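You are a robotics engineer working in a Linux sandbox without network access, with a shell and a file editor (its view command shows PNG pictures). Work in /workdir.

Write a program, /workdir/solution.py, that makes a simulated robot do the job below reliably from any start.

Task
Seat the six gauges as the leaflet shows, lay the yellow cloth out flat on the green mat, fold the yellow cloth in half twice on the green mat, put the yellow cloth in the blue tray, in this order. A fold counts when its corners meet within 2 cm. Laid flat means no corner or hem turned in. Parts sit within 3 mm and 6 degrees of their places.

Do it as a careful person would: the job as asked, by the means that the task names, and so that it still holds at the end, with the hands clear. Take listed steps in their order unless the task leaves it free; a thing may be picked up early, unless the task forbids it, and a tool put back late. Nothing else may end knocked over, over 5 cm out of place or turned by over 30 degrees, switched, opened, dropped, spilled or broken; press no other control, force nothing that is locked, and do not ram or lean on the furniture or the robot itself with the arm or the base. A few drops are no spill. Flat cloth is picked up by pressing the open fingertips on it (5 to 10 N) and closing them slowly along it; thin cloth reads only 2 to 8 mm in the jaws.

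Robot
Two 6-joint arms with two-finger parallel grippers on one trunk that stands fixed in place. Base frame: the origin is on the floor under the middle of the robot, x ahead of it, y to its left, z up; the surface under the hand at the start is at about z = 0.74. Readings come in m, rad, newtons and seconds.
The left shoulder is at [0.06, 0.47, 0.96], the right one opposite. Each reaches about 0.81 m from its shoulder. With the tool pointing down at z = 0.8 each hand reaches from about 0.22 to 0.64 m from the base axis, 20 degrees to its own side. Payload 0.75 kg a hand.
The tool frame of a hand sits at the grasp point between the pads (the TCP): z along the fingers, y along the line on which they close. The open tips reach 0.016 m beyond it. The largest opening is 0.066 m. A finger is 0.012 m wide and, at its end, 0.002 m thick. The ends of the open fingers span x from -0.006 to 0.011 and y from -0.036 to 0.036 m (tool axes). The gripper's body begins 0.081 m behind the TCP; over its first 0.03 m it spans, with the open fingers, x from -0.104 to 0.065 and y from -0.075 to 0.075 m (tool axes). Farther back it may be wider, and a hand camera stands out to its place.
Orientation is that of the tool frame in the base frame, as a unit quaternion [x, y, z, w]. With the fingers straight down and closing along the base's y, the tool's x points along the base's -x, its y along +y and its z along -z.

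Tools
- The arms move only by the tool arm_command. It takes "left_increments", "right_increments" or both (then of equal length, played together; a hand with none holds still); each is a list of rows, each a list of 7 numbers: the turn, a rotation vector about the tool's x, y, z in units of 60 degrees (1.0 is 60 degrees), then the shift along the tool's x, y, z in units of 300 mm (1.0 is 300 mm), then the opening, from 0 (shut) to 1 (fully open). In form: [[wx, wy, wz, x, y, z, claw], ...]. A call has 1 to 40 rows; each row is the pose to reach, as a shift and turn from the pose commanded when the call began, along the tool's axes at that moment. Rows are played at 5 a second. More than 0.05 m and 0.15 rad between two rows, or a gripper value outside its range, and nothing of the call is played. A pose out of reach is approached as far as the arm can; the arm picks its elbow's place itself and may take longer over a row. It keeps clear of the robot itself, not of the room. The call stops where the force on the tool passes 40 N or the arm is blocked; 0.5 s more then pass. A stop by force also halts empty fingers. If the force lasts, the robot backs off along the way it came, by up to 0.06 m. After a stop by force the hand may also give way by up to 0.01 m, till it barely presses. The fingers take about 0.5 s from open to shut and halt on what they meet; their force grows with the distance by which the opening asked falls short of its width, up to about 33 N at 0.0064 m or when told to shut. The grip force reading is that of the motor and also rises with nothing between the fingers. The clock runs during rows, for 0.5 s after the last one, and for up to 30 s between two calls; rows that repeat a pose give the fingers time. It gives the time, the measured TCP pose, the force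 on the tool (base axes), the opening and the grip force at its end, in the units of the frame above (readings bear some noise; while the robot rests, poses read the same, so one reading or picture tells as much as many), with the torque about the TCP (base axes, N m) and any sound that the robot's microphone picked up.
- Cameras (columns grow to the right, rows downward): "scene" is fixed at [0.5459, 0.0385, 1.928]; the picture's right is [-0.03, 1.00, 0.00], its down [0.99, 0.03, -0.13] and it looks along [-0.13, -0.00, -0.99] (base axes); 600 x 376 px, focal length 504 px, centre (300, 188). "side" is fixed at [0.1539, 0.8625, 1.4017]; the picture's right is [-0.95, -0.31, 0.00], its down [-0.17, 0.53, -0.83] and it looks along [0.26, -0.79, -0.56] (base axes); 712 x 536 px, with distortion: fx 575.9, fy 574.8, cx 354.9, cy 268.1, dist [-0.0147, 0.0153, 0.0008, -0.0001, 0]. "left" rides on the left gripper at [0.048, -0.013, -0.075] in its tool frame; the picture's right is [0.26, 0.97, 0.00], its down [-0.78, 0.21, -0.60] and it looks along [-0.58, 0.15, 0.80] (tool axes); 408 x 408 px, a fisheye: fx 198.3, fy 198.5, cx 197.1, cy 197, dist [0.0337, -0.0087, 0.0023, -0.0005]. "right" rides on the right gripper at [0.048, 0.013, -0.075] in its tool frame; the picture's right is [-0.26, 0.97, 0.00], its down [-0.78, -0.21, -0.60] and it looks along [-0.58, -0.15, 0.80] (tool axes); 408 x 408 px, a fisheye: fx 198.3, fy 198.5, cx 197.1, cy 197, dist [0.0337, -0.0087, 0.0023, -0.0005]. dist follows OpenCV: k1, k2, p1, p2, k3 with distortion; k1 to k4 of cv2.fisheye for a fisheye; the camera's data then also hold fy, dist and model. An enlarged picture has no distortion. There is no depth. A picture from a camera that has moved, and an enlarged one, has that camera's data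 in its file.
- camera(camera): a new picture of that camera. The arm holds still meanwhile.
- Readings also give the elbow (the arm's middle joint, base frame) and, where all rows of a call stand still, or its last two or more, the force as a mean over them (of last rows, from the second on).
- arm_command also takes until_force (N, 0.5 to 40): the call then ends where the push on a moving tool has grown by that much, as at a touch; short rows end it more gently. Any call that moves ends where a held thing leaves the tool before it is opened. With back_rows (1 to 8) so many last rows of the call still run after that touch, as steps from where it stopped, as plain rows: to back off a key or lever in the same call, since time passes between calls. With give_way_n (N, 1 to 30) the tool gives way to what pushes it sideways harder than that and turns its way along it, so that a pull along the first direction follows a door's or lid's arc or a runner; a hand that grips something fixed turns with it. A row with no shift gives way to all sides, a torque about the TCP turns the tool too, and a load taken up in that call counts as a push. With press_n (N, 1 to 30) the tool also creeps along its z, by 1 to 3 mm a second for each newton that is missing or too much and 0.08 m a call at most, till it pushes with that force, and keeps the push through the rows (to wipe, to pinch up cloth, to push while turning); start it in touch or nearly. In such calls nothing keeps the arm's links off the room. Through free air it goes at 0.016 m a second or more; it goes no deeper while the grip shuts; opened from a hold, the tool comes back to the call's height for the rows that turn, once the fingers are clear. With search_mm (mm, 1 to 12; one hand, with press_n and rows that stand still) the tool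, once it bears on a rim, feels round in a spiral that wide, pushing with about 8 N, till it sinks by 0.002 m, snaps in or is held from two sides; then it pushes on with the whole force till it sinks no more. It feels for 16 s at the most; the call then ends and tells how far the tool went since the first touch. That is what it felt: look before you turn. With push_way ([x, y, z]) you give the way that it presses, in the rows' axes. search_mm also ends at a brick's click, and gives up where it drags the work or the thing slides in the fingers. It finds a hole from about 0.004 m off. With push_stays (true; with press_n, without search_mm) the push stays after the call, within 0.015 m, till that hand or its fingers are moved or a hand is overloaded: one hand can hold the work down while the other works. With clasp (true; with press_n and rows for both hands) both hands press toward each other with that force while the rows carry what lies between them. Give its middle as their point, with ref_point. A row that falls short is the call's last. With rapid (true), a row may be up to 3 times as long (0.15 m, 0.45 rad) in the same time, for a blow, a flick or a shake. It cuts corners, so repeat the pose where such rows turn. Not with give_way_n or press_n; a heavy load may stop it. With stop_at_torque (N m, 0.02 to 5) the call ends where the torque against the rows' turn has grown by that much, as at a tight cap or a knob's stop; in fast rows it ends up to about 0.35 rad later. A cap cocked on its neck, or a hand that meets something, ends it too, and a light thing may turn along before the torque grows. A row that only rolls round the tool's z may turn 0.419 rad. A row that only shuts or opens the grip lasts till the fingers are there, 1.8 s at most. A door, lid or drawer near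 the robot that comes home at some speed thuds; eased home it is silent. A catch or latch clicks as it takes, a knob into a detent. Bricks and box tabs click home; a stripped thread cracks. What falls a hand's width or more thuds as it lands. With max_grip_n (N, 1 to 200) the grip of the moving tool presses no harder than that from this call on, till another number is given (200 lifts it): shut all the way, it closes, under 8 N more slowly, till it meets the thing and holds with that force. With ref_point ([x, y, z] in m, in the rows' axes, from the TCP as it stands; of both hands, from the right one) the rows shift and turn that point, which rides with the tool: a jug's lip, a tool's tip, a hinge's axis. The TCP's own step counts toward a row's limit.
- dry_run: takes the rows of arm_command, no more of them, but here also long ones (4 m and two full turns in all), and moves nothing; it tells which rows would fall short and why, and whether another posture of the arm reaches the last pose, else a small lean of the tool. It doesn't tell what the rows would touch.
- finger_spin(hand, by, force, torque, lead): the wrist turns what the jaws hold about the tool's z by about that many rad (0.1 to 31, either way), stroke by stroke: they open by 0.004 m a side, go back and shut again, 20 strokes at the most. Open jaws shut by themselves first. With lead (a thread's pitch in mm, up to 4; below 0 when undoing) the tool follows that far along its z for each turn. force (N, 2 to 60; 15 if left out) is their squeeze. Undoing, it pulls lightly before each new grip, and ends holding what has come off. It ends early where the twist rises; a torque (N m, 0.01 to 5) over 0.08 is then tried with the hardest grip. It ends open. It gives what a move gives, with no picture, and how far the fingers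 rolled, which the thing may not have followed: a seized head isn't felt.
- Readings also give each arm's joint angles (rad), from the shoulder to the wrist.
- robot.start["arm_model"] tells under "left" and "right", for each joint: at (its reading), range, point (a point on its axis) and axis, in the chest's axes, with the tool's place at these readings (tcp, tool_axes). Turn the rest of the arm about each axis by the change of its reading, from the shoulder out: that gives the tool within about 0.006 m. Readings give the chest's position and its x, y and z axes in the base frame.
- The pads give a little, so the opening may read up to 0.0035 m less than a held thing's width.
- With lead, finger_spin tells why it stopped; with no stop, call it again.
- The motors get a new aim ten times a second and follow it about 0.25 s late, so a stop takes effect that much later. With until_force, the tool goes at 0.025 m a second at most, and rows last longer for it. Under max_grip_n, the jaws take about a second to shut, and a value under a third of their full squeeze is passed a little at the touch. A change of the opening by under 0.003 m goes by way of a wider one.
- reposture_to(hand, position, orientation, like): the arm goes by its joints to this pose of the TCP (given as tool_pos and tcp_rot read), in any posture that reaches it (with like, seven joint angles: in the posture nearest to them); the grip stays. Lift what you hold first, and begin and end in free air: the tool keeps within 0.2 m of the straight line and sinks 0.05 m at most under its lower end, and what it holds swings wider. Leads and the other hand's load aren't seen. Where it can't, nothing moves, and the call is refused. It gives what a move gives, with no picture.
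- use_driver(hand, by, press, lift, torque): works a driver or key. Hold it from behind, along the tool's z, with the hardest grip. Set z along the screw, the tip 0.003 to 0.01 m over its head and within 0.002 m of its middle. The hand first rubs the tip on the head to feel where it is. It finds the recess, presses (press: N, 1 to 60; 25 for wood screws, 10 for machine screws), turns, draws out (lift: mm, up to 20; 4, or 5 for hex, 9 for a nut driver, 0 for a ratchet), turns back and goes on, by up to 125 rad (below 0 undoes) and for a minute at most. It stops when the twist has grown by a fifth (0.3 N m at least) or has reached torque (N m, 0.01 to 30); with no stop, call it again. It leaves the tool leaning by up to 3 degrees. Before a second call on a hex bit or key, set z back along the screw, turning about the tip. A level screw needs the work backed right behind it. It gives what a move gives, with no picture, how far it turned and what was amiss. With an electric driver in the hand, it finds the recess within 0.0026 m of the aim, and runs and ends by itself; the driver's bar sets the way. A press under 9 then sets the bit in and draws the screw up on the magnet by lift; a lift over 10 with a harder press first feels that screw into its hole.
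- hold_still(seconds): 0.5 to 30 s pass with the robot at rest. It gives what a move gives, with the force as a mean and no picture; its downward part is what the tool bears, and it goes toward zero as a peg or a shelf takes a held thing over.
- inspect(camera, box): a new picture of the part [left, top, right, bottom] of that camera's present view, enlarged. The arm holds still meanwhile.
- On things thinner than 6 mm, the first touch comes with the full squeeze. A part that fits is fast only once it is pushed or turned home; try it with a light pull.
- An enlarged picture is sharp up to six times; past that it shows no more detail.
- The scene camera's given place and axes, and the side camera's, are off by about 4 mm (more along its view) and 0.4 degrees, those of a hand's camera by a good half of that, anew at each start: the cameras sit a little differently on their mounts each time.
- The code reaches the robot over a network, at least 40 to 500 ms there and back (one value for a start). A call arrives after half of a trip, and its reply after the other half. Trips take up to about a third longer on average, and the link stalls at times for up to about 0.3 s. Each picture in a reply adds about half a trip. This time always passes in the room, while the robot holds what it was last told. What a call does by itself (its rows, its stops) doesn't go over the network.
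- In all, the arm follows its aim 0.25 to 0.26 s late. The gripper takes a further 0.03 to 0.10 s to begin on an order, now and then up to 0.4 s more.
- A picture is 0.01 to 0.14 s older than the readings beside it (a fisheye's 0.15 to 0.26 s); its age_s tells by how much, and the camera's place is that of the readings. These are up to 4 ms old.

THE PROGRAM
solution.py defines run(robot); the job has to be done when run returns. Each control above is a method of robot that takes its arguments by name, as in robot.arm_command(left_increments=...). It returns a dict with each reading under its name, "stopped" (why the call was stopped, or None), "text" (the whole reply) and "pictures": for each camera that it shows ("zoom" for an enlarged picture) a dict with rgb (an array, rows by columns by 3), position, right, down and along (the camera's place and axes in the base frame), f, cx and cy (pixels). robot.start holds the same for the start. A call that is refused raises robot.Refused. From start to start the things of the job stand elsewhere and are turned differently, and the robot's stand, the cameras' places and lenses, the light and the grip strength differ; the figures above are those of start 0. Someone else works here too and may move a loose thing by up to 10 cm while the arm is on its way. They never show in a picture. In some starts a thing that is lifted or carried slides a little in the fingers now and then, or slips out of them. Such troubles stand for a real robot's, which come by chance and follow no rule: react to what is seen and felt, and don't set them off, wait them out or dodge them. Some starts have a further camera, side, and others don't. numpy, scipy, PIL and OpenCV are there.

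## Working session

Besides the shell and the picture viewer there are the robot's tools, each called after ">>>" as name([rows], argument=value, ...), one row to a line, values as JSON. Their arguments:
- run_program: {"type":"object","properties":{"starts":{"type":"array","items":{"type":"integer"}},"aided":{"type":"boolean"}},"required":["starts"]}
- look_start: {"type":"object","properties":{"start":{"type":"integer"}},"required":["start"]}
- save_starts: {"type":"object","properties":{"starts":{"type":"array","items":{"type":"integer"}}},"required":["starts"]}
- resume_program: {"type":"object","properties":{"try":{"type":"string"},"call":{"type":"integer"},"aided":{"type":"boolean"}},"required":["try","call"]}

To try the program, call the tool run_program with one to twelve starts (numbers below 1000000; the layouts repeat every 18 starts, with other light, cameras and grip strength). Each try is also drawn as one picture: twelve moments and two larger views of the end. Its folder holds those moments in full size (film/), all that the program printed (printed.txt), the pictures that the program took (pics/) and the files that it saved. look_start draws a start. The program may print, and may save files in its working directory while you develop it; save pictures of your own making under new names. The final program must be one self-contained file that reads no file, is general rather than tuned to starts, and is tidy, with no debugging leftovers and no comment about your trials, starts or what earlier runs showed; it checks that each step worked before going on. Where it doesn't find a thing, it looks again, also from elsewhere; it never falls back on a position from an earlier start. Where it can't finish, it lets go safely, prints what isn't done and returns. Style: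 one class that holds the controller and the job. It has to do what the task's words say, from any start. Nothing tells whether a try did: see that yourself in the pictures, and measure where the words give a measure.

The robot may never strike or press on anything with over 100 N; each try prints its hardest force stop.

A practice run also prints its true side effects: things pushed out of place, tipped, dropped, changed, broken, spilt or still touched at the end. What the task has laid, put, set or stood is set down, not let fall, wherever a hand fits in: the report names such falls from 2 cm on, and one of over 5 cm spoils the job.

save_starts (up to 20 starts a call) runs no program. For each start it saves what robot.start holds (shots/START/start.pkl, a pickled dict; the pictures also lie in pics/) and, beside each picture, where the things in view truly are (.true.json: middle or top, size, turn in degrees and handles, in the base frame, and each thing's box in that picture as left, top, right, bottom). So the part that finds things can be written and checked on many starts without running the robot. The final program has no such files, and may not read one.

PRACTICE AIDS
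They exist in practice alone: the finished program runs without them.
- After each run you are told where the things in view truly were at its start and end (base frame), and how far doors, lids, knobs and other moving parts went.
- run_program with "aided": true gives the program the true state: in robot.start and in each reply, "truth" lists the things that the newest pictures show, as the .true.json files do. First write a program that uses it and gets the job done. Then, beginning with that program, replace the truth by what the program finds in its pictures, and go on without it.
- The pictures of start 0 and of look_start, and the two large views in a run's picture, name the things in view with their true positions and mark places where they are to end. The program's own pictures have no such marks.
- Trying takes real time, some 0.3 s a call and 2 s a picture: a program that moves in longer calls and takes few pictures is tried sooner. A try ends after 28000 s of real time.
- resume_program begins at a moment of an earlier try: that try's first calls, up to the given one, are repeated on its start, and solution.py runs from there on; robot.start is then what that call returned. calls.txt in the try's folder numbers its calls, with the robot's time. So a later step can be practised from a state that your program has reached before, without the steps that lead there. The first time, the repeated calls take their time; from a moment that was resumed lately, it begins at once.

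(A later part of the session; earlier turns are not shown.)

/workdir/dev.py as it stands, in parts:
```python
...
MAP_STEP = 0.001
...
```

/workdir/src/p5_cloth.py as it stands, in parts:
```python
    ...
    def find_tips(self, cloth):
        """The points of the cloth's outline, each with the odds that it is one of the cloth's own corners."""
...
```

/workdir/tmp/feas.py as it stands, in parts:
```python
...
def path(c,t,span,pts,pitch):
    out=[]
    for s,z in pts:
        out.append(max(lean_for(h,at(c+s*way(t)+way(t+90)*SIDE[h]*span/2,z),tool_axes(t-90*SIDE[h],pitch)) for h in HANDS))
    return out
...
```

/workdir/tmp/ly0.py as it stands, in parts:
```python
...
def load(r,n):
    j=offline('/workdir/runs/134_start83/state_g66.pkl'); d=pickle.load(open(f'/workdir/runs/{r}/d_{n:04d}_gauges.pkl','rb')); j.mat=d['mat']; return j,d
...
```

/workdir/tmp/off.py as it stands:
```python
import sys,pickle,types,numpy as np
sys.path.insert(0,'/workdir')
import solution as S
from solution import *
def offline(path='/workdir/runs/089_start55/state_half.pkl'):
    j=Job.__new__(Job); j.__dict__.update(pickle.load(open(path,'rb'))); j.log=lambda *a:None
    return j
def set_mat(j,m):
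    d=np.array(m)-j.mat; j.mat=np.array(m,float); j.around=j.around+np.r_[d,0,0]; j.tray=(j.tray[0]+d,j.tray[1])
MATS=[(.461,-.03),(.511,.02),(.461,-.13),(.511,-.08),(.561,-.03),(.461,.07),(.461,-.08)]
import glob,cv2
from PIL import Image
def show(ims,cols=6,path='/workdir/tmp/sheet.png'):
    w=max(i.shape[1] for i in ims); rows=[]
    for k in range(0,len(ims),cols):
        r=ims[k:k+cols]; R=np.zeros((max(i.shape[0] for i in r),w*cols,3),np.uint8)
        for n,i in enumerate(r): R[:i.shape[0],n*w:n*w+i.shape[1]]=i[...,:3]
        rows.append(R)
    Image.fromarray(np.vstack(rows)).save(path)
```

```bash
cd /workdir; cat src/p5_cloth.py
```

```text
#BEGIN CONSTANTS
CLOTH_SIDE = 0.30
PINCH_OPENING = 0.05
GATHERED = 0.0038
LIGHT_GRIP = 2.5
FIRM_GRIP = 5
HEM_HOLD = 0.26
HELD_CLOTH = 0.0009
HANG_Z = 1.07
WIDEST_HOLD = 0.262
DRAG_CURVE = ((0.04, 1, 0), (0.3, 0.88, 0.1), (0.55, 0.72, 0.25), (0.76, 0.48, 0.45), (0.9, 0.24, 0.65), (0.98, 0.08, 0.85), (1, 0, 1))
DRAW_IN_CURVE = ((0.04, 0.275), (0.3, 0.238), (0.55, 0.177), (0.75, 0.104), (0.9, 0.05), (1, 0.03), (1.005, 0.019), (1.01, 0.008))
TRAY_TOP = 0.77
TRAY_SIDE = 0.208
CORNER_WEIGHTS = [1.23, -0.45, -0.52, 0.09, -0.1, -0.94, -0.73, -0.28]
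Hold = namedtuple("Hold", "middle yaw span axes")
#END CONSTANTS
    # ---------------------------------------------------------------- seeing the cloth

    def find_tray(self, picture):
        """Finds the blue tray, and lists all that stands around the mat as upright posts."""
        points = self.plane(self.mat + [-0.16, -0.62], (200, 220), TRAY_TOP, 0.002)
        red, yellow, light = self.tints(self.mosaic([picture], points))
        labels, count = ndimage.label(cv2.morphologyEx(((yellow < -0.25) & (red < -0.15)).astype(np.uint8), cv2.MORPH_OPEN, disc(1)))
        boxes = [cv2.minAreaRect(points[labels == label][:, :2].astype(np.float32)) for label in range(1, count + 1)]
        boxes = [box for box in boxes if np.abs(np.array(box[1]) - TRAY_SIDE).max() < 0.025]
        if not boxes:
            raise Trouble("the blue tray is not in view")
        self.tray = np.array(boxes[0][0]), wrap(boxes[0][2], 90)
        rim = [self.tray[0] + TRAY_SIDE * (way(angle) / 2 + slide * way(angle + 90))
               for angle in self.tray[1] + np.arange(0, 360, 90) for slide in np.linspace(-0.5, 0.5, 20)]
        self.around = np.vstack([self.posts(), [(*point, 0.003, TRAY_TOP) for point in rim]])
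        self.log("tray", *self.tray, boxes[0][1])  #dbg

    def cloth_mask(self, image, points):
        red, yellow, light = self.tints(image)
        sure = (yellow > 0.6) & (red > -0.08) & (red < 0.45) & (light > 3.3)
        likely = sure | (self.on_mat(points, 0.006) & (red > -0.1) & (yellow > 0.2))
        sure = largest_blob(cv2.morphologyEx(sure.astype(np.uint8), cv2.MORPH_OPEN, disc(2)))
        labels = ndimage.label(cv2.morphologyEx(likely.astype(np.uint8), cv2.MORPH_OPEN, disc(1)))[0]
        return ndimage.binary_fill_holes(np.isin(labels, labels[sure]) & (labels > 0))

    def look_at_cloth(self):
        """The cloth from above, with both hands out of the way."""
        self.park(*HANDS)
        frame = self.take("scene")
        with contextlib.suppress(Trouble):
            self.find_tray(frame)
        points = self.plane(MAP_ORIGIN, np.array(MAP_SHAPE) // 3, MAT_Z, 3 * MAP_STEP)
        near = np.abs(points[..., :2] - self.mat - [-0.02, -0.15]) < [0.235, 0.5]
        mask = self.cloth_mask(self.mosaic([frame], points) * near.all(-1, keepdims=True), points)
        if mask.sum() * (3 * MAP_STEP) ** 2 < 0.004:
            raise Trouble("the yellow cloth is not in view")
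        low, high = points[mask][:, :2].min(0) - 0.03, points[mask][:, :2].max(0) + 0.03
        points = self.plane(low, ((high - low) / MAP_STEP).astype(int), MAT_Z + 0.002)
        image = self.mosaic([frame] + self.take_tiles(low + 0.02, high - 0.02), points)
        cloth = {"image": image, "origin": low, "mask": self.cloth_mask(image, points)}
        cloth["outline"] = low + MAP_STEP * self.smooth_outline(cloth["mask"])
        cloth["middle"] = points[cloth["mask"]][:, :2].mean(0)
        cloth["area"] = cloth["mask"].sum() * MAP_STEP ** 2
        self.dump("cloth", cloth=cloth, truth=self.truth("yellow cloth"), mat=self.mat)  #dbg
        return cloth

    @staticmethod
    def smooth_outline(mask):
        """A mask's outline in cells, anticlockwise and evenly spaced."""
        outline = ndimage.gaussian_filter1d(outline_of(mask), 1.0, axis=0, mode="wrap")
        if (outline[:, 0] * np.roll(outline[:, 1], -1) - outline[:, 1] * np.roll(outline[:, 0], -1)).sum() < 0:
            outline = outline[::-1]
        outline = np.vstack([outline, outline[:1]])
        run = np.r_[0, np.cumsum(length(np.diff(outline, axis=0)))]
        return np.stack([np.interp(np.arange(0, run[-1] - 0.5), run, column) for column in outline.T], 1)

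    def find_tips(self, cloth):
        """The points of the cloth's outline, each with the odds that it is one of the cloth's own corners."""
        outline = self.smooth_outline(cloth["mask"])
        red, _, light = self.tints(cloth["image"], 1.0)
        inside = cv2.erode(cloth["mask"].astype(np.uint8), disc(6)) > 0
        stripes = np.clip(red - np.median(red[cloth["mask"]]) - 0.03, 0, 0.05) / 0.05
        creases = length(np.stack(np.gradient(blur(light, 1.0)), -1))

        def bend(reach):
            ahead, behind = np.roll(outline, -reach, 0) - outline, outline - np.roll(outline, reach, 0)
            return np.degrees(np.arctan2(behind[:, 0] * ahead[:, 1] - behind[:, 1] * ahead[:, 0], (ahead * behind).sum(1)))

        bends = {reach: bend(reach) for reach in (5, 12, 25, 45)}
        peak = bends[5] + bends[12] + bends[25]
        cells = np.moveaxis(np.indices(inside.shape), 0, -1)
        tips = []
        for index in np.flatnonzero((peak == ndimage.maximum_filter1d(peak, 41, mode="wrap")) & (peak > 70)):
            tip = outline[index]
            sides = [outline[(index + sign * np.arange(4, 41)) % len(outline)] - tip for sign in (1, -1)]
            ways = [unit(side[20] - side[0]) for side in sides]
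            inward = heading(ways[0]) + (heading(ways[1]) - heading(ways[0])) % 360 / 2
            along = (cells - tip) @ np.array([way(inward - 45), way(inward + 45)]).T
            cell = inside & (along.max(-1) < 58) & (along.min(-1) > -10)
            near = cell & (along.max(-1) < 40)
            crooked = sum(np.std(side @ [-straight[1], straight[0]]) for side, straight in zip(sides, ways))
            features = [min(bends[5][index], 75) / 30, abs(bends[12][index] - 88) / 30, max(0, 85 - bends[25][index]) / 30,
                        max(0, bends[25][index] - 95) / 30, np.log(crooked + 0.5),
                        np.sqrt(stripes[cell].mean()) * 5 if cell.any() else 1,
                        np.log(creases[near].mean() * 100 + 0.3) if near.any() else 1, 1.0]
            tips.append({"at": cloth["origin"] + MAP_STEP * tip, "index": index, "inward": inward, "sharp": bends[25][index] > 60,
                         "features": features,  #dbg
                         "odds": 1 / (1 + np.exp(-np.dot(features, CORNER_WEIGHTS)))})
        return tips

    @staticmethod
    def corners_of(cloth, yaw):
        """Where the straight sides of an oblong cloth meet, seen along about this heading:
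        near left, near right, far right, far left."""
        outline = cloth["outline"]
        yaw += wrap(cv2.minAreaRect((outline / MAP_STEP).astype(np.float32))[2] - yaw, 90)
        ends = [np.argmax(outline @ way(yaw + angle)) for angle in (45, 135, 225, 315, 45)]
        lines = []
        for first, last in zip(ends, ends[1:]):
            side = np.roll(outline, -first, 0)[:max(4, (last - first) % len(outline))]
            side = side[len(side) // 10:len(side) - len(side) // 10]
            dx, dy, x, y = cv2.fitLine(side.astype(np.float32), cv2.DIST_L1, 0, 1e-4, 1e-3).ravel()
            lines.append(np.cross([x, y, 1], [x + dx, y + dy, 1]))
        corners = np.cross(lines, np.roll(lines, -1, 0))
        return corners[:, :2] / (corners[:, 2:] + 1e-9)

    def glance(self, hand, picture, point, reach=0.045):
        """The cloth around a point as a hand's camera shows it, placed where the arm reckons its hand to be."""
        points = self.plane(point[:2] - reach, (int(2 * reach / MAP_STEP),) * 2, point[2])
        image = self.mosaic([dict(picture, **self.camera_pose(hand, *self.pose(hand)))], points)
        view = {"image": image, "origin": point[:2] - reach, "mask": self.cloth_mask(image, points)}
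        self.trace_mask("g" + hand[0], image, view["mask"])  #dbg
        return view

    # ---------------------------------------------------------------- handling the cloth

    def plan_pinch(self, hand, point, across, inward, least_pitch=14):
        """The best way to pinch at a point, closing along about the heading across: cost and pose.
        The heading inward leads farther onto the cloth."""
        bearing, plans = self.bearing(hand, point), []
        for yaw in bearing + np.arange(-100, 101, 5):
            plans.append((abs(wrap(yaw + 90 - across, 180)) + 0.03 * abs(yaw - bearing), yaw))
        best = np.inf, None
        for cost, yaw in sorted(plans):
            for pitch in range(least_pitch, 45, 3):
                total = cost + 0.3 * pitch + max(0, pitch - 35)
                if total >= best[0]:
                    break
                pose = self.tips_to(at(point, self.ground(point)), tool_axes(yaw, pitch),
                                    claw=PINCH_OPENING / MAX_OPENING, inward=0.005 * way(inward))
                distance, bend = self.stretch(hand, pose["to"], pose["axes"])
                if (0.26 < distance < 0.565 and 0.4 < bend < 2
                        and self.clearance(pose["to"], pose["axes"], PINCH_OPENING, self.around) > 0.006):
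                    best = total, pose
        return best

    def hover_over(self, poses):
        """Brings the fingertips of one or both hands to just above their poses. Returns each hand's picture from there."""
        self.move(**{hand: [dict(pose, to=at(pose["to"], 0.9)), {"by": UP * (pose["to"][2] - 0.865)}] for hand, pose in poses.items()})
        pictures = {hand: self.locate(hand) for hand in poses}
        for hand in poses:
            self.trim(hand)
        return pictures

    def press(self, force, **routes):
        """Moves hands while they press downward."""
        down = unit(sum(-UP @ self.goal[hand][1] for hand in routes))
        self.move(pace=0.005, rest=0, options={"press_n": force, "push_way": down.tolist()}, **routes)

    def touch_down(self, poses, force=6.5):
        """Presses hovering fingertips on the cloth."""
        self.move(pace=0.012, **{hand: {"to": pose["to"] + UP * 0.005} for hand, pose in poses.items()})
        self.press(force, **{hand: {"rows": 5} for hand in poses})

    def jaws(self, hands, opening, force=200, rows=1):
        """Brings the jaws to an opening; cloth that shifts between them may stop a call on the way."""
        for _ in range(4):
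            with contextlib.suppress(Trouble):
                self.move(rest=2, options={"max_grip_n": force}, **{hand: {"claw": opening / MAX_OPENING, "rows": rows} for hand in hands})
                return
            rows = 2
        self.claw.update({hand: opening / MAX_OPENING for hand in hands})

    def lift_off(self, *hands, by=0.025):
        """Raises hands that have pressed on the bench, and takes up the height that the pressing has left them at."""
        with contextlib.suppress(Trouble):
            self.move(pace=0.012, **{hand: {"by": UP * by} for hand in hands})
        for hand in hands:
            self.aim[hand] = self.aim[hand][0] + UP * (self.pose(hand)[0] - self.goal[hand][0]), self.aim[hand][1]

    def gather(self, hands, force):
        """Closes pressing fingertips along the cloth and lifts it a little. It is held lightly, because
        a hard squeeze leaves kinks."""
        self.trace_tips("pre", hands)  #dbg
        self.jaws(hands, GATHERED, rows=6)
        self.jaws(hands, 0, force)
        self.lift_off(*hands)
        self.log("PINCH", *[f"{h[0]}{self.opening(h) * 1e3:.1f}mm/{self.reading[h + '_finger_force']:.0f}N" for h in hands])  #dbg
        self.trace_tips("pin", hands)  #dbg

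    def pinch(self, poses, force, attempts=3):
        """Picks the cloth up with one or both hands. A hand that gets nothing tries again farther in."""
        for attempt in range(attempts):
            if attempt:
                self.move(rest=0, options={"max_grip_n": 200}, **{hand: {"by": UP * 0.03} for hand in poses})
                poses = {hand: dict(pose, to=pose["to"] + at(pose["inward"], 0)) for hand, pose in poses.items()}
            self.hover_over(poses)
            self.touch_down(poses)
            self.gather(poses, force)
            poses = {hand: pose for hand, pose in poses.items() if self.opening(hand) < HELD_CLOTH}
            if not poses:
                return
        self.check_hold(*poses)

    def check_hold(self, *hands):
        for hand in hands:
            if self.opening(hand) < HELD_CLOTH:
                raise Trouble(f"the {hand} hand does not hold the cloth")

    def within_reach(self, hand, point, axes, reach=0.565):
        """A waypoint for the fingertips with these axes, leant outward or inward only as far as reach demands."""
        across = at(way(self.bearing(hand, point) - 90), 0)
        for lean in sorted(range(-30, 91), key=abs):
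            pose = self.tips_to(point, turn(across * np.radians(lean)) @ axes)
            distance, bend = self.stretch(hand, pose["to"], pose["axes"])
            if distance < reach and 0.38 < bend < 2.0:
                if point[2] > 0.86 or (self.clearance(pose["to"], pose["axes"], 0.03, self.around) > 0.005 and (
                        pose["to"] + self.gripper_shape(0.0) @ pose["axes"].T)[:, 2].min() > min(0.755, point[2] - 0.01)):
                    return pose
                break
        raise Trouble(f"the {hand} hand cannot reach {np.round(point, 2)}")

    @staticmethod
    def hold_of(poses, splay=14, tilt=0):
        """How two hands will hold the cloth after these pinches: wrists splayed apart, fingers tilted outward."""
        left, right = (poses[hand]["to"] + poses[hand]["axes"] @ TIPS for hand in HANDS)
        yaw = wrap(heading(left - right) - 90)
        rolls = {hand: np.clip(wrap(heading(poses[hand]["axes"][:, 1]) - 90 - yaw + 45 * SIDE[hand]), -85, 85) - 45 * SIDE[hand]
                 for hand in HANDS}
        axes = {hand: turn([0, -np.radians(tilt), 0]) @ turn([-np.radians(splay) * SIDE[hand], 0, 0]) @ tool_axes(rolls[hand])
                for hand in HANDS}
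        return Hold((left + right)[:2] / 2, yaw, length((left - right)[:2]) - 0.005, axes)

    def abreast(self, hold, path, gap=0.022):
        """Routes for both hands with the cloth between them; a path lists their middle, height and heading."""
        routes = {hand: [self.within_reach(hand, at(middle + way(yaw + 90) * SIDE[hand] * hold.span / 2, z),
                                           turn(UP * np.radians(yaw)) @ hold.axes[hand]) for middle, z, yaw in path]
                  for hand in HANDS}
        if min(self.hand_gap([(pose["to"], pose["axes"]) for pose in pair]) for pair in zip(*routes.values())) < gap:
            raise Trouble("the hands would come too close")
        return routes

    @staticmethod
    def hang_path(hold, middle, yaw, z):
        """A path that peels the held cloth off the bench and turns it as it comes free."""
        return [(hold.middle + part * (middle - hold.middle), height, hold.yaw + turned * (yaw - hold.yaw))
< truncated lines 254-260 >
...dragged * (travel - drop)), max(low, MAT_Z + height * drop), yaw)
                for ahead, height, dragged in DRAG_CURVE]

    @staticmethod
    def first_feasible(plan, choices):
        """The plan for the first of these choices with which it is within reach."""
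        for choice in choices:
            with contextlib.suppress(Trouble):
                return plan(choice)
        raise Trouble("the cloth cannot be laid within reach")

    def let_go(self, *hands):
        """Opens the hands and draws them off; shutting them then tells whether cloth has come along."""
        for claw in (0.5, 1.0, 1.0):
            axes = {hand: self.goal[hand][1] for hand in hands}
            self.jaws(hands, 0.016)
            self.move(rest=2, **{hand: {"claw": claw, "by": axes[hand][:, 1] * axes[hand][2, 1] * claw * 0.045, "rows": 3} for hand in hands})
            self.move(pace=0.014, rest=0, **{hand: [{"by": -0.017 * axes[hand][:, 2]}, {"by": UP * 0.055}] for hand in hands})
            self.jaws(hands, 0)
            hands = [hand for hand in hands if self.opening(hand) > HELD_CLOTH]
            if not hands:
                return
            self.log("HOOKED", hands)  #dbg
            self.move(pace=0.02, **{hand: {"by": -UP * 0.06} for hand in hands})

    def trail(self, hand):
        """Lets the cloth hang from one hand, then draws it out across the mat toward that hand's side."""
        side, route, now = SIDE[hand], [], self.tips(hand)
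        roll = np.clip(wrap(heading(self.goal[hand][1][:, 1]) - 90 - self.bearing(hand, now)), -70, 70)
        path = [at(now, max(now[2], 0.95)), at(now, 1.17)] + [
            at(self.mat + [-0.06, y * side], z) for y, z in ((-0.14, 1.17), (-0.13, 1.08), (-0.03, 0.94), (0.08, 0.81), (0.15 - 0.02 * side, 0.765))]
        for point in path:
            bearing = self.bearing(hand, point)
            route.append(self.first_feasible(lambda back: self.within_reach(hand, point - at(back * way(bearing), 0), tool_axes(bearing + roll)),
                                             np.arange(0, 0.3, 0.01)))
        self.move(rest=3, **{hand: route[:3]})
        self.move(pace=0.03, **{hand: route[3:]})
        self.let_go(hand)

    def recover_cloth(self):
        """After trouble, lays whatever the hands still hold on the bench, and frees them."""
        holding = [hand for hand in HANDS if self.claw[hand] == 0 and self.opening(hand) > HELD_CLOTH]
        if not holding or max(self.tips(hand)[2] for hand in holding) < 0.83:
            self.let_go(*[hand for hand in HANDS if self.tips(hand)[2] < 0.83] or HANDS)
            return
        other = HANDS[holding[-1] == "left"]
        self.move(**{other: {"claw": 1.0}})
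        self.move(**{other: {"by": at(-0.05 * way(self.bearing(other, self.tips(other))), 0.04)}})
        self.park(other)
        self.trail(holding[-1])

    # ---------------------------------------------------------------- laying the cloth flat

    def find_grips(self, cloth):
        """Places to take hold of. The fingers close along the cloth's outline, and keep far enough
        from its points to leave no kink in a corner."""
        outline, grips = cloth["outline"], []
        spots = [(tip, side * 38) for tip in cloth["tips"] for side in (1, -1)]
        spots += [({"at": outline[index], "index": index, "sharp": False, "odds": 0.0}, 0) for index in range(0, len(outline) - 10, 25)
                  if all(abs(wrap(index - tip["index"], len(outline))) > 50 for tip in cloth["tips"])]
        for spot, slide in spots:
            behind, middle, ahead = outline[(spot["index"] + slide + np.array([-25, 0, 25])) % len(outline)]
            along = heading(ahead - behind)
            point = middle + 0.012 * way(along + 90)
            fingers = (point + np.outer([-0.5, 0.5], PINCH_OPENING * way(along)) - cloth["origin"]) / MAP_STEP
            off = 2 - ndimage.map_coordinates(cloth["mask"].astype(float), fingers.T, order=0).sum()
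            kinks = sum(tip["odds"] for tip in cloth["tips"] if length(tip["at"] - point) < 0.03)
            tried = sum(length(point - place) < 0.02 for place in self.tried)
            grips.append(dict(spot, point=point, along=along, worth=spot["odds"] + 0.2 * spot["sharp"] - 0.3 * off - kinks - 0.5 * tried))
        return grips

    def plan_grip(self, hand, grip):
        return self.plan_pinch(hand, grip["point"], grip["along"], grip["along"] + 90)

    def lane(self, x):
        """A point on the line along which the cloth is laid, this far beyond the mat's middle."""
        return np.array([self.mat[0] + x, np.clip(0, self.mat[1] - 0.012, self.mat[1])])

    def plan_spread(self, hold):
        """Routes to hang the cloth from both hands and to lay it on the mat, moving outward."""
        def plan(far):
            start = self.lane(max(-0.2, far - 0.31, 0.28 - self.mat[0]))
            lay = self.abreast(hold, [(start, HANG_Z, 0)] + self.drag_path(start, self.lane(far), 0, 0.25, MAT_Z + 0.035))
            return self.abreast(hold, self.hang_path(hold, self.lane(-0.12), 0, HANG_Z)), lay

        return self.first_feasible(plan, np.arange(0.14, 0.02, -0.015))

    def choose_pair(self, cloth, grips):
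        """The best two grips for opening the cloth further with both hands: their pinches, or None."""
        pairs = []
        for left, right in itertools.permutations(grips, 2):
            span, yaw = length(left["point"] - right["point"]), wrap(heading(left["point"] - right["point"]) - 90)
            if 0.13 < span < 0.31 and abs(yaw) < 100 and max(left["odds"], right["odds"]) > 0:
                detour = abs(wrap(left["index"] - right["index"], len(cloth["outline"]))) * MAP_STEP / (length(left["at"] - right["at"]) + 1e-3) - 1
                worth = left["worth"] + right["worth"] + max(left["odds"], right["odds"]) / 2 + 2 * min(1.0, span / WIDEST_HOLD)
                pairs.append((worth - min(1.5, 8 * detour) - abs(yaw) / 300 - left["at"][0] - right["at"][0], left, right))
        best = -np.inf, None, None
        for worth, left, right in sorted(pairs, key=lambda pair: -pair[0])[:60]:
            if worth < best[0]:
                break
            (cost, pose), (other_cost, other) = self.plan_grip("left", left), self.plan_grip("right", right)
            worth -= (cost + other_cost) / 150
            if worth > best[0] and self.hand_gap([(one["to"], one["axes"]) for one in (pose, other)]) > 0.025:
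                with contextlib.suppress(Trouble):
                    self.plan_spread(self.hold_of({"left": pose, "right": other}))
                    best = worth, {"left": pose, "right": other}, (left, right)
        return best[1:]

    def tauten(self, hold):
        """Parts the hands low over the bench until the cloth between them is about taut, which shows as a growing lag.
        Returns the new hold."""
        def lag():
            left, right = (place + axes @ TIPS for place, axes in map(self.pose, HANDS))
            return hold.span - length(left - right)

        place, lags = [(hold.middle, MAT_Z + 0.06, hold.yaw)], []
        while hold.span < WIDEST_HOLD - 0.005:
            wider = hold._replace(span=min(WIDEST_HOLD, hold.span + 0.009 * bool(lags)))
            try:
                routes = self.abreast(wider, place)
                self.abreast(wider, self.hang_path(wider, self.lane(-0.12), 0, HANG_Z))
            except Trouble:
                break
            hold = wider
            self.move(pace=0.02, **routes)
            lags.append(lag())
            if lags[-1] > max(0.006, min(lags[-3:]) + 0.005):
                self.log("TAUT", hold.span, np.array(lags[-6:]) * 1e3)  #dbg
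                return hold._replace(span=hold.span - lags[-1] - 0.006)
        self.log("WIDE", hold.span, np.array(lags[-6:]) * 1e3)  #dbg
        return hold

    def spread(self, poses):
        """Hangs the cloth from two pinches and lays it outward, which leaves its free hem nearest to the robot."""
        hold = self.hold_of(poses)
        self.log("SPREAD span", hold.span, "yaw", hold.yaw)  #dbg
        self.pinch(poses, FIRM_GRIP)
        may_tauten, self.slipped = not self.slipped, True
        if may_tauten:
            hold = self.tauten(hold)
        self.check_hold(*HANDS)
        hang, lay = self.plan_spread(hold)
        self.move(pace=0.035, rest=4, **hang)
        self.check_hold(*HANDS)
        self.slipped = False
        self.move(pace=0.025, **lay)
        self.let_go(*HANDS)

    def free_hem(self, cloth):
        """The left and right corner of a whole, straight hem that faces the robot, or None."""
        outline, hems = cloth["outline"], []
        for left, right in itertools.permutations([tip for tip in cloth["tips"] if tip["odds"] > 0.25], 2):
            span, yaw = length(left["at"] - right["at"]), wrap(heading(left["at"] - right["at"]) - 90)
            run = (right["index"] - left["index"]) % len(outline) * MAP_STEP
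            skew = max(abs(wrap(left["inward"] - yaw + 45)), abs(wrap(right["inward"] - yaw - 45)))
            if 0.27 < span < 0.315 and run < 0.32 and abs(yaw) < 45 and skew < 25:
                hems.append((left["odds"] + right["odds"], left["at"], right["at"]))
        self.log("HEMS", *[(round(h[0], 2), round(length(h[1] - h[2]), 3)) for h in hems])  #dbg
        return max(hems, key=lambda hem: hem[0])[1:] if hems else None

    def plan_draw_in(self, corners):
        """Shallow pinches at both corners of a hem, and routes to hang the cloth from them and to lay it toward the robot.
        The hem stays a little slack and the fingers point along the trailing cloth, or it would be creased."""
        yaw = wrap(heading(corners[0] - corners[1]) - 90)
        poses = {hand: self.plan_pinch(hand, corner - 0.001 * way(yaw) - 0.014 * SIDE[hand] * way(yaw + 90), yaw, yaw)[1]
                 for hand, corner in zip(HANDS, corners)}
        if not all(poses.values()):
            raise Trouble("the cloth's corners are out of reach")
        hold = self.hold_of(poses, 8, 40)._replace(span=HEM_HOLD)

        def plan(far):
            start, end = self.lane(far), self.lane(max(-0.172, far - 0.31, 0.32 - self.mat[0]))
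            lay = [(start + gone * (end - start), MAT_Z + height, 0) for gone, height in DRAW_IN_CURVE]
            return poses, self.abreast(hold, self.hang_path(hold, start, 0, HANG_Z)), self.abreast(hold, lay)

        return self.first_feasible(plan, np.arange(0.17, 0.08, -0.015))

    def draw_in(self, poses, hang, lay):
        self.log("DRAW IN")  #dbg
        self.pinch(poses, LIGHT_GRIP)
        self.move(pace=0.035, rest=3, **hang)
        self.check_hold(*HANDS)
        self.move(pace=0.02, **lay)
        self.let_go(*HANDS)

    def fetch(self, grips):
        """Draws the cloth out across the mat with one hand."""
        plans = [(*self.plan_grip(hand, grip), hand, grip) for grip in grips for hand in HANDS
                 if abs(grip["point"][1] - 0.47 * SIDE[hand]) < 0.65]
        plans = [plan for plan in plans if plan[1]]
        if not plans:
            raise Trouble("the yellow cloth is out of reach")
        _, pose, hand, grip = min(plans, key=lambda plan: plan[0] / 150 - plan[3]["worth"])
        self.log("FETCH", hand, grip["odds"])  #dbg
        self.tried.append(grip["point"])
        self.pinch({hand: pose}, FIRM_GRIP)
        self.trail(hand)

    def plan_touch(self, point, across):
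        """The hand that best reaches a point with its jaws along about the heading across, and its pose."""
        plans = {hand: self.plan_pinch(hand, point, across, 0, 2) for hand in HANDS}
        hand = min(HANDS, key=lambda hand: plans[hand][0])
        if not plans[hand][1]:
            raise Trouble("the yellow cloth is out of reach")
        return hand, plans[hand][1]

    def pat(self, corner, outward, thickness=0.0):
        """Strokes a corner that stands up outward, and presses it flat with the shut fingertips."""
        hand, pose = self.plan_touch(corner - 0.014 * outward, heading(outward))
        pose = dict(pose, to=pose["to"] + UP * thickness, claw=0.0)
        start = dict(pose, to=pose["to"] + at(-0.032 * outward, 0.004))
        self.hover_over({hand: start})
        self.move(pace=0.012, rest=0, **{hand: {"to": start["to"] + UP * 0.005}})
        self.touch_down({hand: pose}, 8)
        self.lift_off(hand, by=0.06)
        return hand

    def pat_corners(self, cloth):
        """Pats those corners of the open cloth that do not reach out fully. Returns whether there were any."""
        corners, _, short = self.measure(cloth, 0)
        curled = np.flatnonzero((short > 0.006) & (short < 0.03))
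        self.log("PAT", curled)  #dbg
        for index in curled:
            self.park(self.pat(corners[index], unit(corners[index] - corners[index - 2])))
        return len(curled) > 0

    def measure(self, cloth, yaw):
        """An oblong cloth's corners, its sides (near, right, far, left), and how far its outline falls short
        of each corner."""
        corners = self.corners_of(cloth, yaw)
        short = length(cloth["outline"][:, None] - corners).min(0)
        return corners, length(np.roll(corners, -1, 0) - corners), short

    def lies_flat(self, cloth):
        """Whether the cloth lies on the mat at its full size, with no corner or hem turned in. The limits widen
        a little each time that it has come close."""
        corners, sides, short = self.measure(cloth, 0)
        slack = min(0.02, 0.004 * sum(share > 0.9 for share in self.shares))
        self.log("FLAT?", cloth["area"] / 0.09, sides * 1e3, short * 1e3)  #dbg
        return (cloth["area"] > (0.945 - 2 * slack) * CLOTH_SIDE ** 2 and np.abs(sides - CLOTH_SIDE).max() < 0.021 + slack
                and short.max() < 0.012 + slack / 2 and self.on_mat(corners, -slack).all()
                and abs(wrap(heading(corners[0] - corners[1]) - 90)) < 20)

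    def open_further(self, cloth):
        """One move that opens the cloth: by a free hem if there is one, else by two grips, else, or if those
        have got nowhere, by one."""
        cloth = dict(cloth, tips=self.find_tips(cloth))
        self.shares.append(cloth["area"] / CLOTH_SIDE ** 2)
        stuck = len(self.shares) > 3 and self.shares[-1] < 0.55 and np.ptp(self.shares[-3:]) < 0.05
        if stuck:
            self.shares.append(0)
        corners = self.free_hem(cloth)
        if corners and not self.drawn_in:
            self.drawn_in = True
            self.draw_in(*self.plan_draw_in(corners))
            return
        self.drawn_in = False
        grips = self.find_grips(cloth)
        poses, pair = (None, None) if stuck else self.choose_pair(cloth, grips)
        if poses:
            self.log("PAIR", *[grip["odds"] for grip in pair]); self.trace_pair(pair)  #dbg
            self.tried += [grip["point"] for grip in pair]
            self.spread(poses)
        else:
            self.fetch(grips)
        self.tried.clear()
```

```bash
cd /workdir; nproc; python3 tmp/qs.py 157 157 0 | tail -3; grep -H -E "QUARTER\?" runs/157_start*/log.txt | sed -e 's/runs.157_start//; s/.log.txt//; s/ t[0-9]* w[0-9]*//' | cut -c1-110
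```

```text
2
10
84:[c434] QUARTER? 0.2934 [142.6 188. 207.5 146.1] [ 3.6 11.9 28.3 0.5]
84:[c640] QUARTER? 0.2594 [148.6 152.7 163.8 148.1] [ 6.2 5.2 16.3 2.7]
84:[c649] QUARTER? 0.2519 [144. 152.7 157.3 145.9] [3.9 5.5 4.9 6. ]
84:[c658] QUARTER? 0.2493 [143.5 147.1 158.1 148.4] [ 2. 4.8 4.8 10.2]
84:[c667] QUARTER? 0.2491 [143.7 146.9 157.5 148.7] [2.3 4.6 4.7 9.5]
84:[c688] QUARTER? 0.2402 [149.1 135.2 151.4 152.9] [11.1 4.6 1.4 6.1]
86:[c465] QUARTER? 0.2452 [150. 135.9 152.8 152.5] [4.2 1.8 1.4 7.6]
86:[c474] QUARTER? 0.2458 [150.2 136. 152.8 153.1] [3.9 2. 1.3 7.6]
86:[c495] QUARTER? 0.2319 [146.7 133.5 141.5 154.4] [5. 7.9 1.7 9.3]
87:[c356] QUARTER? 0.2568 [145.9 157.7 150.2 152.4] [2.7 3.3 6.6 3.9]
87:[c365] QUARTER? 0.2577 [146.5 159.6 148.5 152.6] [1.1 5.8 3.3 4.5]
87:[c374] QUARTER? 0.2564 [146.4 157.4 148.4 153.1] [1.4 4.8 3.2 4.8]
87:[c395] QUARTER? 0.2298 [142.7 135.9 145.8 146.1] [1.8 0.8 0.2 3.4]
89:[c718] QUARTER? 0.2656 [151.2 161.6 153.1 152.3] [9.5 3.2 2.4 3. ]
89:[c727] QUARTER? 0.2559 [152.2 150.1 152.2 151.3] [9.8 3.6 1.8 2.9]
89:[c736] QUARTER? 0.258 [153.2 152.2 154.2 150.3] [10.7 3.2 4.8 2.3]
89:[c757] QUARTER? 0.236 [149.8 136.3 141.6 156.3] [7.2 4.5 1.3 8.5]
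90:[c412] QUARTER? 0.2529 [141.6 156.1 162.5 144.8] [ 5.5 1.2 13.8 4.4]
90:[c421] QUARTER? 0.2525 [145. 149.7 157.8 149.8] [5.9 0.8 7.4 3.6]
90:[c430] QUARTER? 0.2527 [145.2 149.9 157.4 149.4] [5.9 0.9 6.6 3.3]
90:[c451] QUARTER? 0.2371 [151. 141.4 141.2 148.6] [5.3 5.1 4.5 4.1]
91:[c620] QUARTER? 0.2431 [145.1 141.1 151. 151.4] [4.1 3.3 5.6 3.4]
91:[c629] QUARTER? 0.2436 [144.8 146.9 151.4 148.4] [4.6 4.2 6.9 5.6]
91:[c638] QUARTER? 0.2448 [144.2 145.8 151.8 150.9] [4.2 4.1 6.7 6. ]
91:[c659] QUARTER? 0.2325 [150.3 140.5 139.8 147.2] [7.4 4.4 0.7 4. ]
92:[c333] QUARTER? 0.2406 [140.8 150. 154.3 143.5] [9.2 4.5 9.3 4.1]
92:[c342] QUARTER? 0.2409 [141.8 149.3 153.9 144.2] [9.5 4.9 9.9 4.1]
92:[c364] QUARTER? 0.2236 [150.3 135.1 141.2 144.3] [ 9.9 14.1 1.7 4.8]
93:[c275] QUARTER? 0.248 [146.7 153.6 150.8 144.8] [5.1 2.4 6.9 2.5]
93:[c284] QUARTER? 0.2472 [145.7 149.5 150.8 150.1] [7.4 3.1 8.7 3.1]
93:[c293] QUARTER? 0.2482 [146. 151. 150.9 148.9] [7.2 2.9 7.8 2.7]
93:[c314] QUARTER? 0.2326 [150.2 138.2 138. 151.5] [ 2.7 7.8 4. 10.2]
94:[c411] QUARTER? 0.2664 [142.8 164.6 162.3 155.6] [ 4.3 6.7 23.4 8.4]
94:[c420] QUARTER? 0.2718 [140.7 171. 170.7 154.1] [ 3.7 5.6 29.9 7.7]
94:[c429] QUARTER? 0.2718 [140.7 171.2 171. 154.1] [ 3.8 5.4 30.2 7.5]
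95:[c533] QUARTER? 0.252 [141.6 139. 181.2 154.5] [ 1.6 6.5 9.7 25.5]
95:[c542] QUARTER? 0.2451 [140.7 145.8 179.8 141.3] [ 1.7 7.5 17.6 17.5]
95:[c551] QUARTER? 0.2481 [143.2 152.2 171.2 145.2] [ 4.3 9.1 27.5 16.8]
95:[c560] QUARTER? 0.2509 [143.6 149.5 171.9 149.5] [ 4.9 9.2 26.8 16.6]
95:[c578] QUARTER? 0.251 [147.9 147.3 166.3 150.2] [ 4.9 11.7 21.8 16.6]
95:[c596] QUARTER? 0.2504 [148.3 146.6 165.4 150.1] [ 5.1 11.5 20.3 16.7]
95:[c616] QUARTER? 0.2326 [146.6 136.3 157.2 141.2] [ 4.5 11.4 8.8 7.8]
```

View /workdir/tmp/sheet.png

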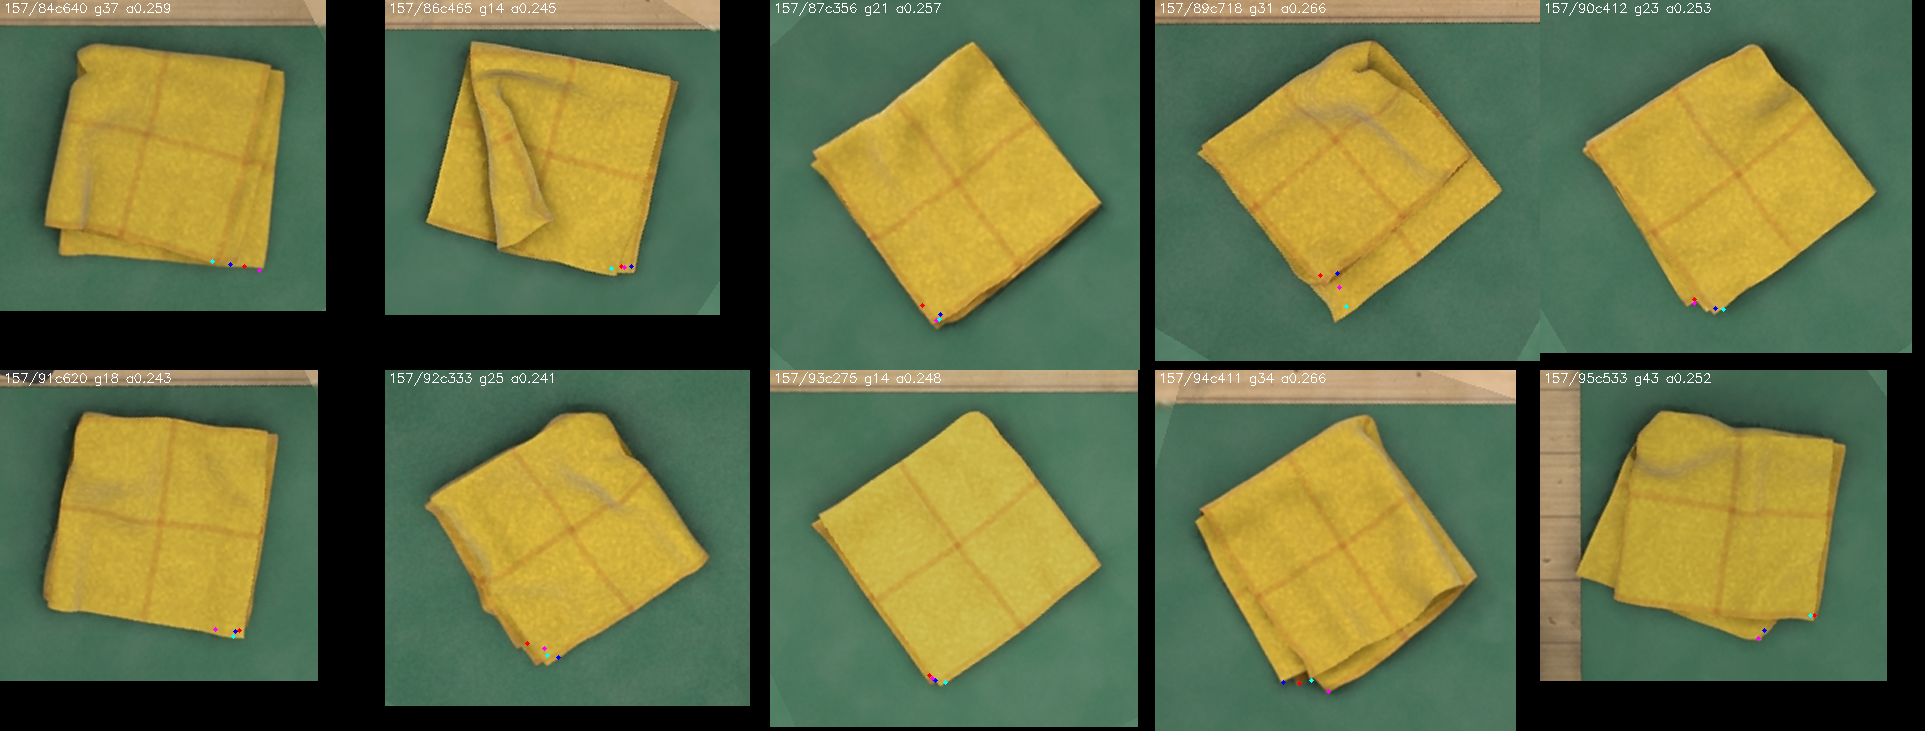

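```bash
cd /workdir; cat tmp/fs.py | head -30; cat tmp/qs.py; ls runs/157_start88 | head -70 | tr '\n' ' '; grep -E "PAIR|FETCH|DRAW|TAUT|WIDE|SPREAD" runs/157_start88/log.txt | sed -e 's/ t[0-9]* w[0-9]*//' | cut -c1-60 | awk '{printf "%s | ", $0} /TAUT|WIDE|FETCH|DRAW/{print ""}' | cut -c1-190
```

```text
# fold statistics of a batch: corner offsets in the quarter's own frame
import sys,glob,pickle,re; sys.path.insert(0,'/workdir/tmp')
from off import *
def frame(j,c,tray):
    far=j.far_hand(); k=j.corners_of(c,QUARTER_PLACES[far][2]) 
    return k
ims=[]
for d in sorted(glob.glob('/workdir/runs/%s_*'%sys.argv[1])):
    L=open(d+'/log.txt').read().split('\n'); prev=None
    st=sorted(glob.glob(d+'/state_n*f2.pkl'),key=lambda f:int(re.search(r'_n(\d+)f',f).group(1)))
    if not st: continue
    j=offline(st[0]); far=j.far_hand()
    dumps={int(f[-14:-10]):f for f in glob.glob(d+'/d_*_cloth.pkl')}
    ns=sorted(dumps); f2=[int(re.search(r'_n(\d+)f',f).group(1)) for f in st]
    for n in f2:
        i=ns.index(n)
        if ns[i-1] in f2: continue
        D0=pickle.load(open(dumps[ns[i-1]],'rb')); D=pickle.load(open(dumps[n],'rb'))
        k0=np.array(D0['truth']['own_corners']); k=np.array(D['truth']['own_corners'])
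        # identify: left/right end, upper/lower by x
        order=[]
        for side in (1,-1):
            idx=[a for a in range(4) if (k0[a,1]-k0[:,1].mean())*side>0]; idx.sort(key=lambda a:-k0[a,0]); order+=idx  # lower(protruding), upper
        c0=j.corners_of(D0['cloth'],0); al=unit(c0[0]-c0[1]); out=np.array([al[1],-al[0]])
        h=[(k0[order[a]]-k0[order[a+1]])[:2]@np.array([out,al]).T*1e3 for a in (0,2)]
        q=j.corners_of(D['cloth'],QUARTER_PLACES[far][2]); ahead=unit(q[2:].sum(0)-q[:2].sum(0)); hem=np.array([-ahead[1],ahead[0]])*SIDE[far]
        tip=q[3 if far=='left' else 2]
        top=[0,1] if far=='right' else [2,3]; bot=[2,3] if far=='right' else [0,1]
        seq=[order[bot[1]],order[bot[0]],order[top[0]],order[top[1]]]
        print(d[-2:],far[0],'strip(step,aside) L',h[0].round().astype(int),'R',h[1].round().astype(int),'z',((k0[order,2]-MAT_Z)*1e3).round().astype(int),'| quarter bottom..top (along,hem,z)',*[np.r_[(k[a,:2]-tip)@np.array([ahead,hem]).T*1e3,(k[a,2]-MAT_Z)*1e3].round().astype(int).tolist() for a in seq],'gap',round(length(k[:,None]-k).max()*1e3),'sides',(length(np.roll(q,-1,0)-q)*1e3).round().astype(int))
import sys; sys.path.insert(0,'/workdir/tmp')
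from off import *
import re
def quarters(runs):
    out=[]
    for r in sorted(glob.glob('/workdir/runs/*')):
        if int(r.split('/')[-1][:3]) not in runs: continue
        for f in sorted(glob.glob(r+'/d_*_cloth.pkl')):
            d=pickle.load(open(f,'rb')); c=d['cloth']
            if not d['truth'] or not 0.2<c['area']/.09<0.3: continue
            k=np.array(d['truth']['own_corners']); gap=length(k[:,None]-k).max()
            if gap>0.06: continue
            st=glob.glob(r+'/state_n%df*.pkl'%int(f[-14:-10]))
            if st: out.append((f.split('/')[-2]+'c'+f[-13:-10],offline(st[0]),c,k,gap))
    return out
def tile(name,j,c,k,gap,z=1.4):
    im=cv2.resize(c['image'],None,fx=z,fy=z,interpolation=cv2.INTER_CUBIC).copy()
    for p,col in zip(k[np.argsort(k[:,2])],[(255,0,0),(255,0,255),(0,0,255),(0,255,255)]):
        q=(p[:2]-c['origin'])/MAP_STEP*z; cv2.circle(im,(int(q[1]),int(q[0])),2,col,-1)
    cv2.putText(im,f"{name[:3]}/{name[9:]} g{gap*1e3:.0f} a{c['area']/.09:.3f}",(3,12),0,.42,(255,255,255)); return im
if __name__=='__main__':
    Q=[q for q in quarters(range(int(sys.argv[1]),int(sys.argv[2])+1)) if not q[1].in_tray(q[2]) and q[1].touch_ups<=int(sys.argv[3])]
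    print(len(Q)); show([tile(*q) for q in Q[-20:]],5)
calls.pkl calls.txt d_0018_gauges.pkl d_0021_hover.pkl d_0025_sight.pkl d_0027_sight.pkl d_0029_sight.pkl d_0031_sight.pkl d_0033_sight.pkl d_0038_hover.pkl d_0042_sight.pkl d_0044_sight.pkl d_0046_sight.pkl d_0048_sight.pkl d_0050_sight.pkl d_0052_sight.pkl d_0057_hover.pkl d_0061_sight.pkl d_0063_sight.pkl d_0065_sight.pkl d_0067_sight.pkl d_0069_sight.pkl d_0074_hover.pkl d_0078_sight.pkl d_0080_sight.pkl d_0082_sight.pkl d_0084_sight.pkl d_0086_sight.pkl d_0088_sight.pkl d_0093_hover.pkl d_0101_gauges.pkl d_0103_hover.pkl d_0107_sight.pkl d_0109_sight.pkl d_0111_sight.pkl d_0113_sight.pkl d_0115_sight.pkl d_0117_sight.pkl d_0122_hover.pkl d_0126_sight.pkl d_0128_sight.pkl d_0130_sight.pkl d_0132_sight.pkl d_0134_sight.pkl d_0142_gauges.pkl d_0144_cloth.pkl d_0160_cloth.pkl d_0188_cloth.pkl d_0210_cloth.pkl d_0227_cloth.pkl d_0247_cloth.pkl d_0268_cloth.pkl d_0288_cloth.pkl d_0304_cloth.pkl d_0329_cloth.pkl d_0349_cloth.pkl d_0368_cloth.pkl d_0384_cloth.pkl d_0405_cloth.pkl d_0425_cloth.pkl d_0449_cloth.pkl d_0474_cloth.pkl film film.png log.txt pics printed.txt solution.py state_g101.pkl state_g120.pkl [c144] FETCH right 0.7053 | 
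[c160] PAIR 0.224 0.2853 | [c160] SPREAD span 0.128 yaw -30.71 | [c179] TAUT 0.218 [4.3 3.5 3.3 2.7 5.3 8. ] | 
[c188] PAIR 0.5698 0.1793 | [c188] SPREAD span 0.1779 yaw 7.448 | [c201] TAUT 0.2139 [ 0.2 2.7 3.6 5.9 11.6] | 
[c210] FETCH left 0.5696 | 
[c227] PAIR 0.4068 0.7001 | [c227] SPREAD span 0.2511 yaw 16.25 | [c237] WIDE 0.2601 [1.0278 1.1508] | 
[c247] PAIR 0.6224 0.8686 | [c247] SPREAD span 0.2544 yaw -1.05 | [c258] WIDE 0.262 [5.7 7.9] | 
[c268] PAIR 0.4544 0.734 | [c268] SPREAD span 0.2482 yaw 4.58 | [c278] WIDE 0.2572 [3. 6.3] | 
[c288] FETCH left 0.6458 | 
[c304] PAIR 0.3573 0.781 | [c304] SPREAD span 0.2046 yaw 10.4 | [c319] WIDE 0.2586 [-0.1 -0.3 -1.8 1.4 1.3 0.5] | 
[c329] PAIR 0.7784 0.708 | [c329] SPREAD span 0.2624 yaw -0.8847 | [c339] WIDE 0.2624 [] | 
[c349] PAIR 0.8016 0.4403 | [c349] SPREAD span 0.2681 yaw -0.2006 | [c358] WIDE 0.2681 [] | 
[c368] FETCH right 0.4967 | 
[c384] PAIR 0.6916 0.2016 | [c384] SPREAD span 0.1741 yaw -2.853 | [c396] TAUT 0.1921 [0.1 2.8 6.9] | 
[c405] PAIR 0 0.5991 | [c405] SPREAD span 0.1526 yaw -56.03 | [c416] TAUT 0.1706 [ 7.4 10.3 15.5] | 
[c425] PAIR 0.5908 0.3198 | [c425] SPREAD span 0.1253 yaw 14.69 | [c440] TAUT 0.1793 [ 2.2 2.3 4.7 5.1 7. 12.1] | 
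[c449] PAIR 0.1381 0.2192 | [c449] SPREAD span 0.1471 yaw 27.42 | [c464] TAUT 0.1741 [1.7 2. 3.7 9.9] | 
[c474] DRAW IN | 
```

```bash
cd /workdir; cat > tmp/sq1.py <<'E'
# sequence of cloth looks with true corners and tips
import sys; sys.path.insert(0,'/workdir/tmp')
from off import *
ims=[]
for r in sys.argv[1:]:
    for f in sorted(glob.glob(f'/workdir/runs/{r}/d_*_cloth.pkl')):
        d=pickle.load(open(f,'rb')); c=d['cloth']
        st=glob.glob(f'/workdir/runs/{r}/state_n%df0.pkl'%int(f[-14:-10]))
        if not st or c['area']>0.07: continue
        j=offline(st[0]); z=0.75
        im=cv2.resize(c['image'],None,fx=z,fy=z,interpolation=cv2.INTER_AREA).copy()
        P=lambda p:(int(((p[:2]-c['origin'])/MAP_STEP*z)[1]),int(((p[:2]-c['origin'])/MAP_STEP*z)[0]))
        if d['truth']:
            for p in d['truth']['own_corners']: cv2.circle(im,P(np.array(p)),3,(255,0,0),-1)
        for t in j.find_tips(c):
            if t['odds']>0.15: cv2.putText(im,f"{t['odds']*10:.0f}",P(t['at']),0,.45,(255,255,255))
        cv2.putText(im,f"{r[-2:]} c{f[-13:-10]} {c['area']/.09:.2f}",(3,12),0,.42,(255,255,255)); ims.append(im)
show(ims,6)
E
python3 tmp/sq1.py 157_start88
```

```text
(no output)
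```

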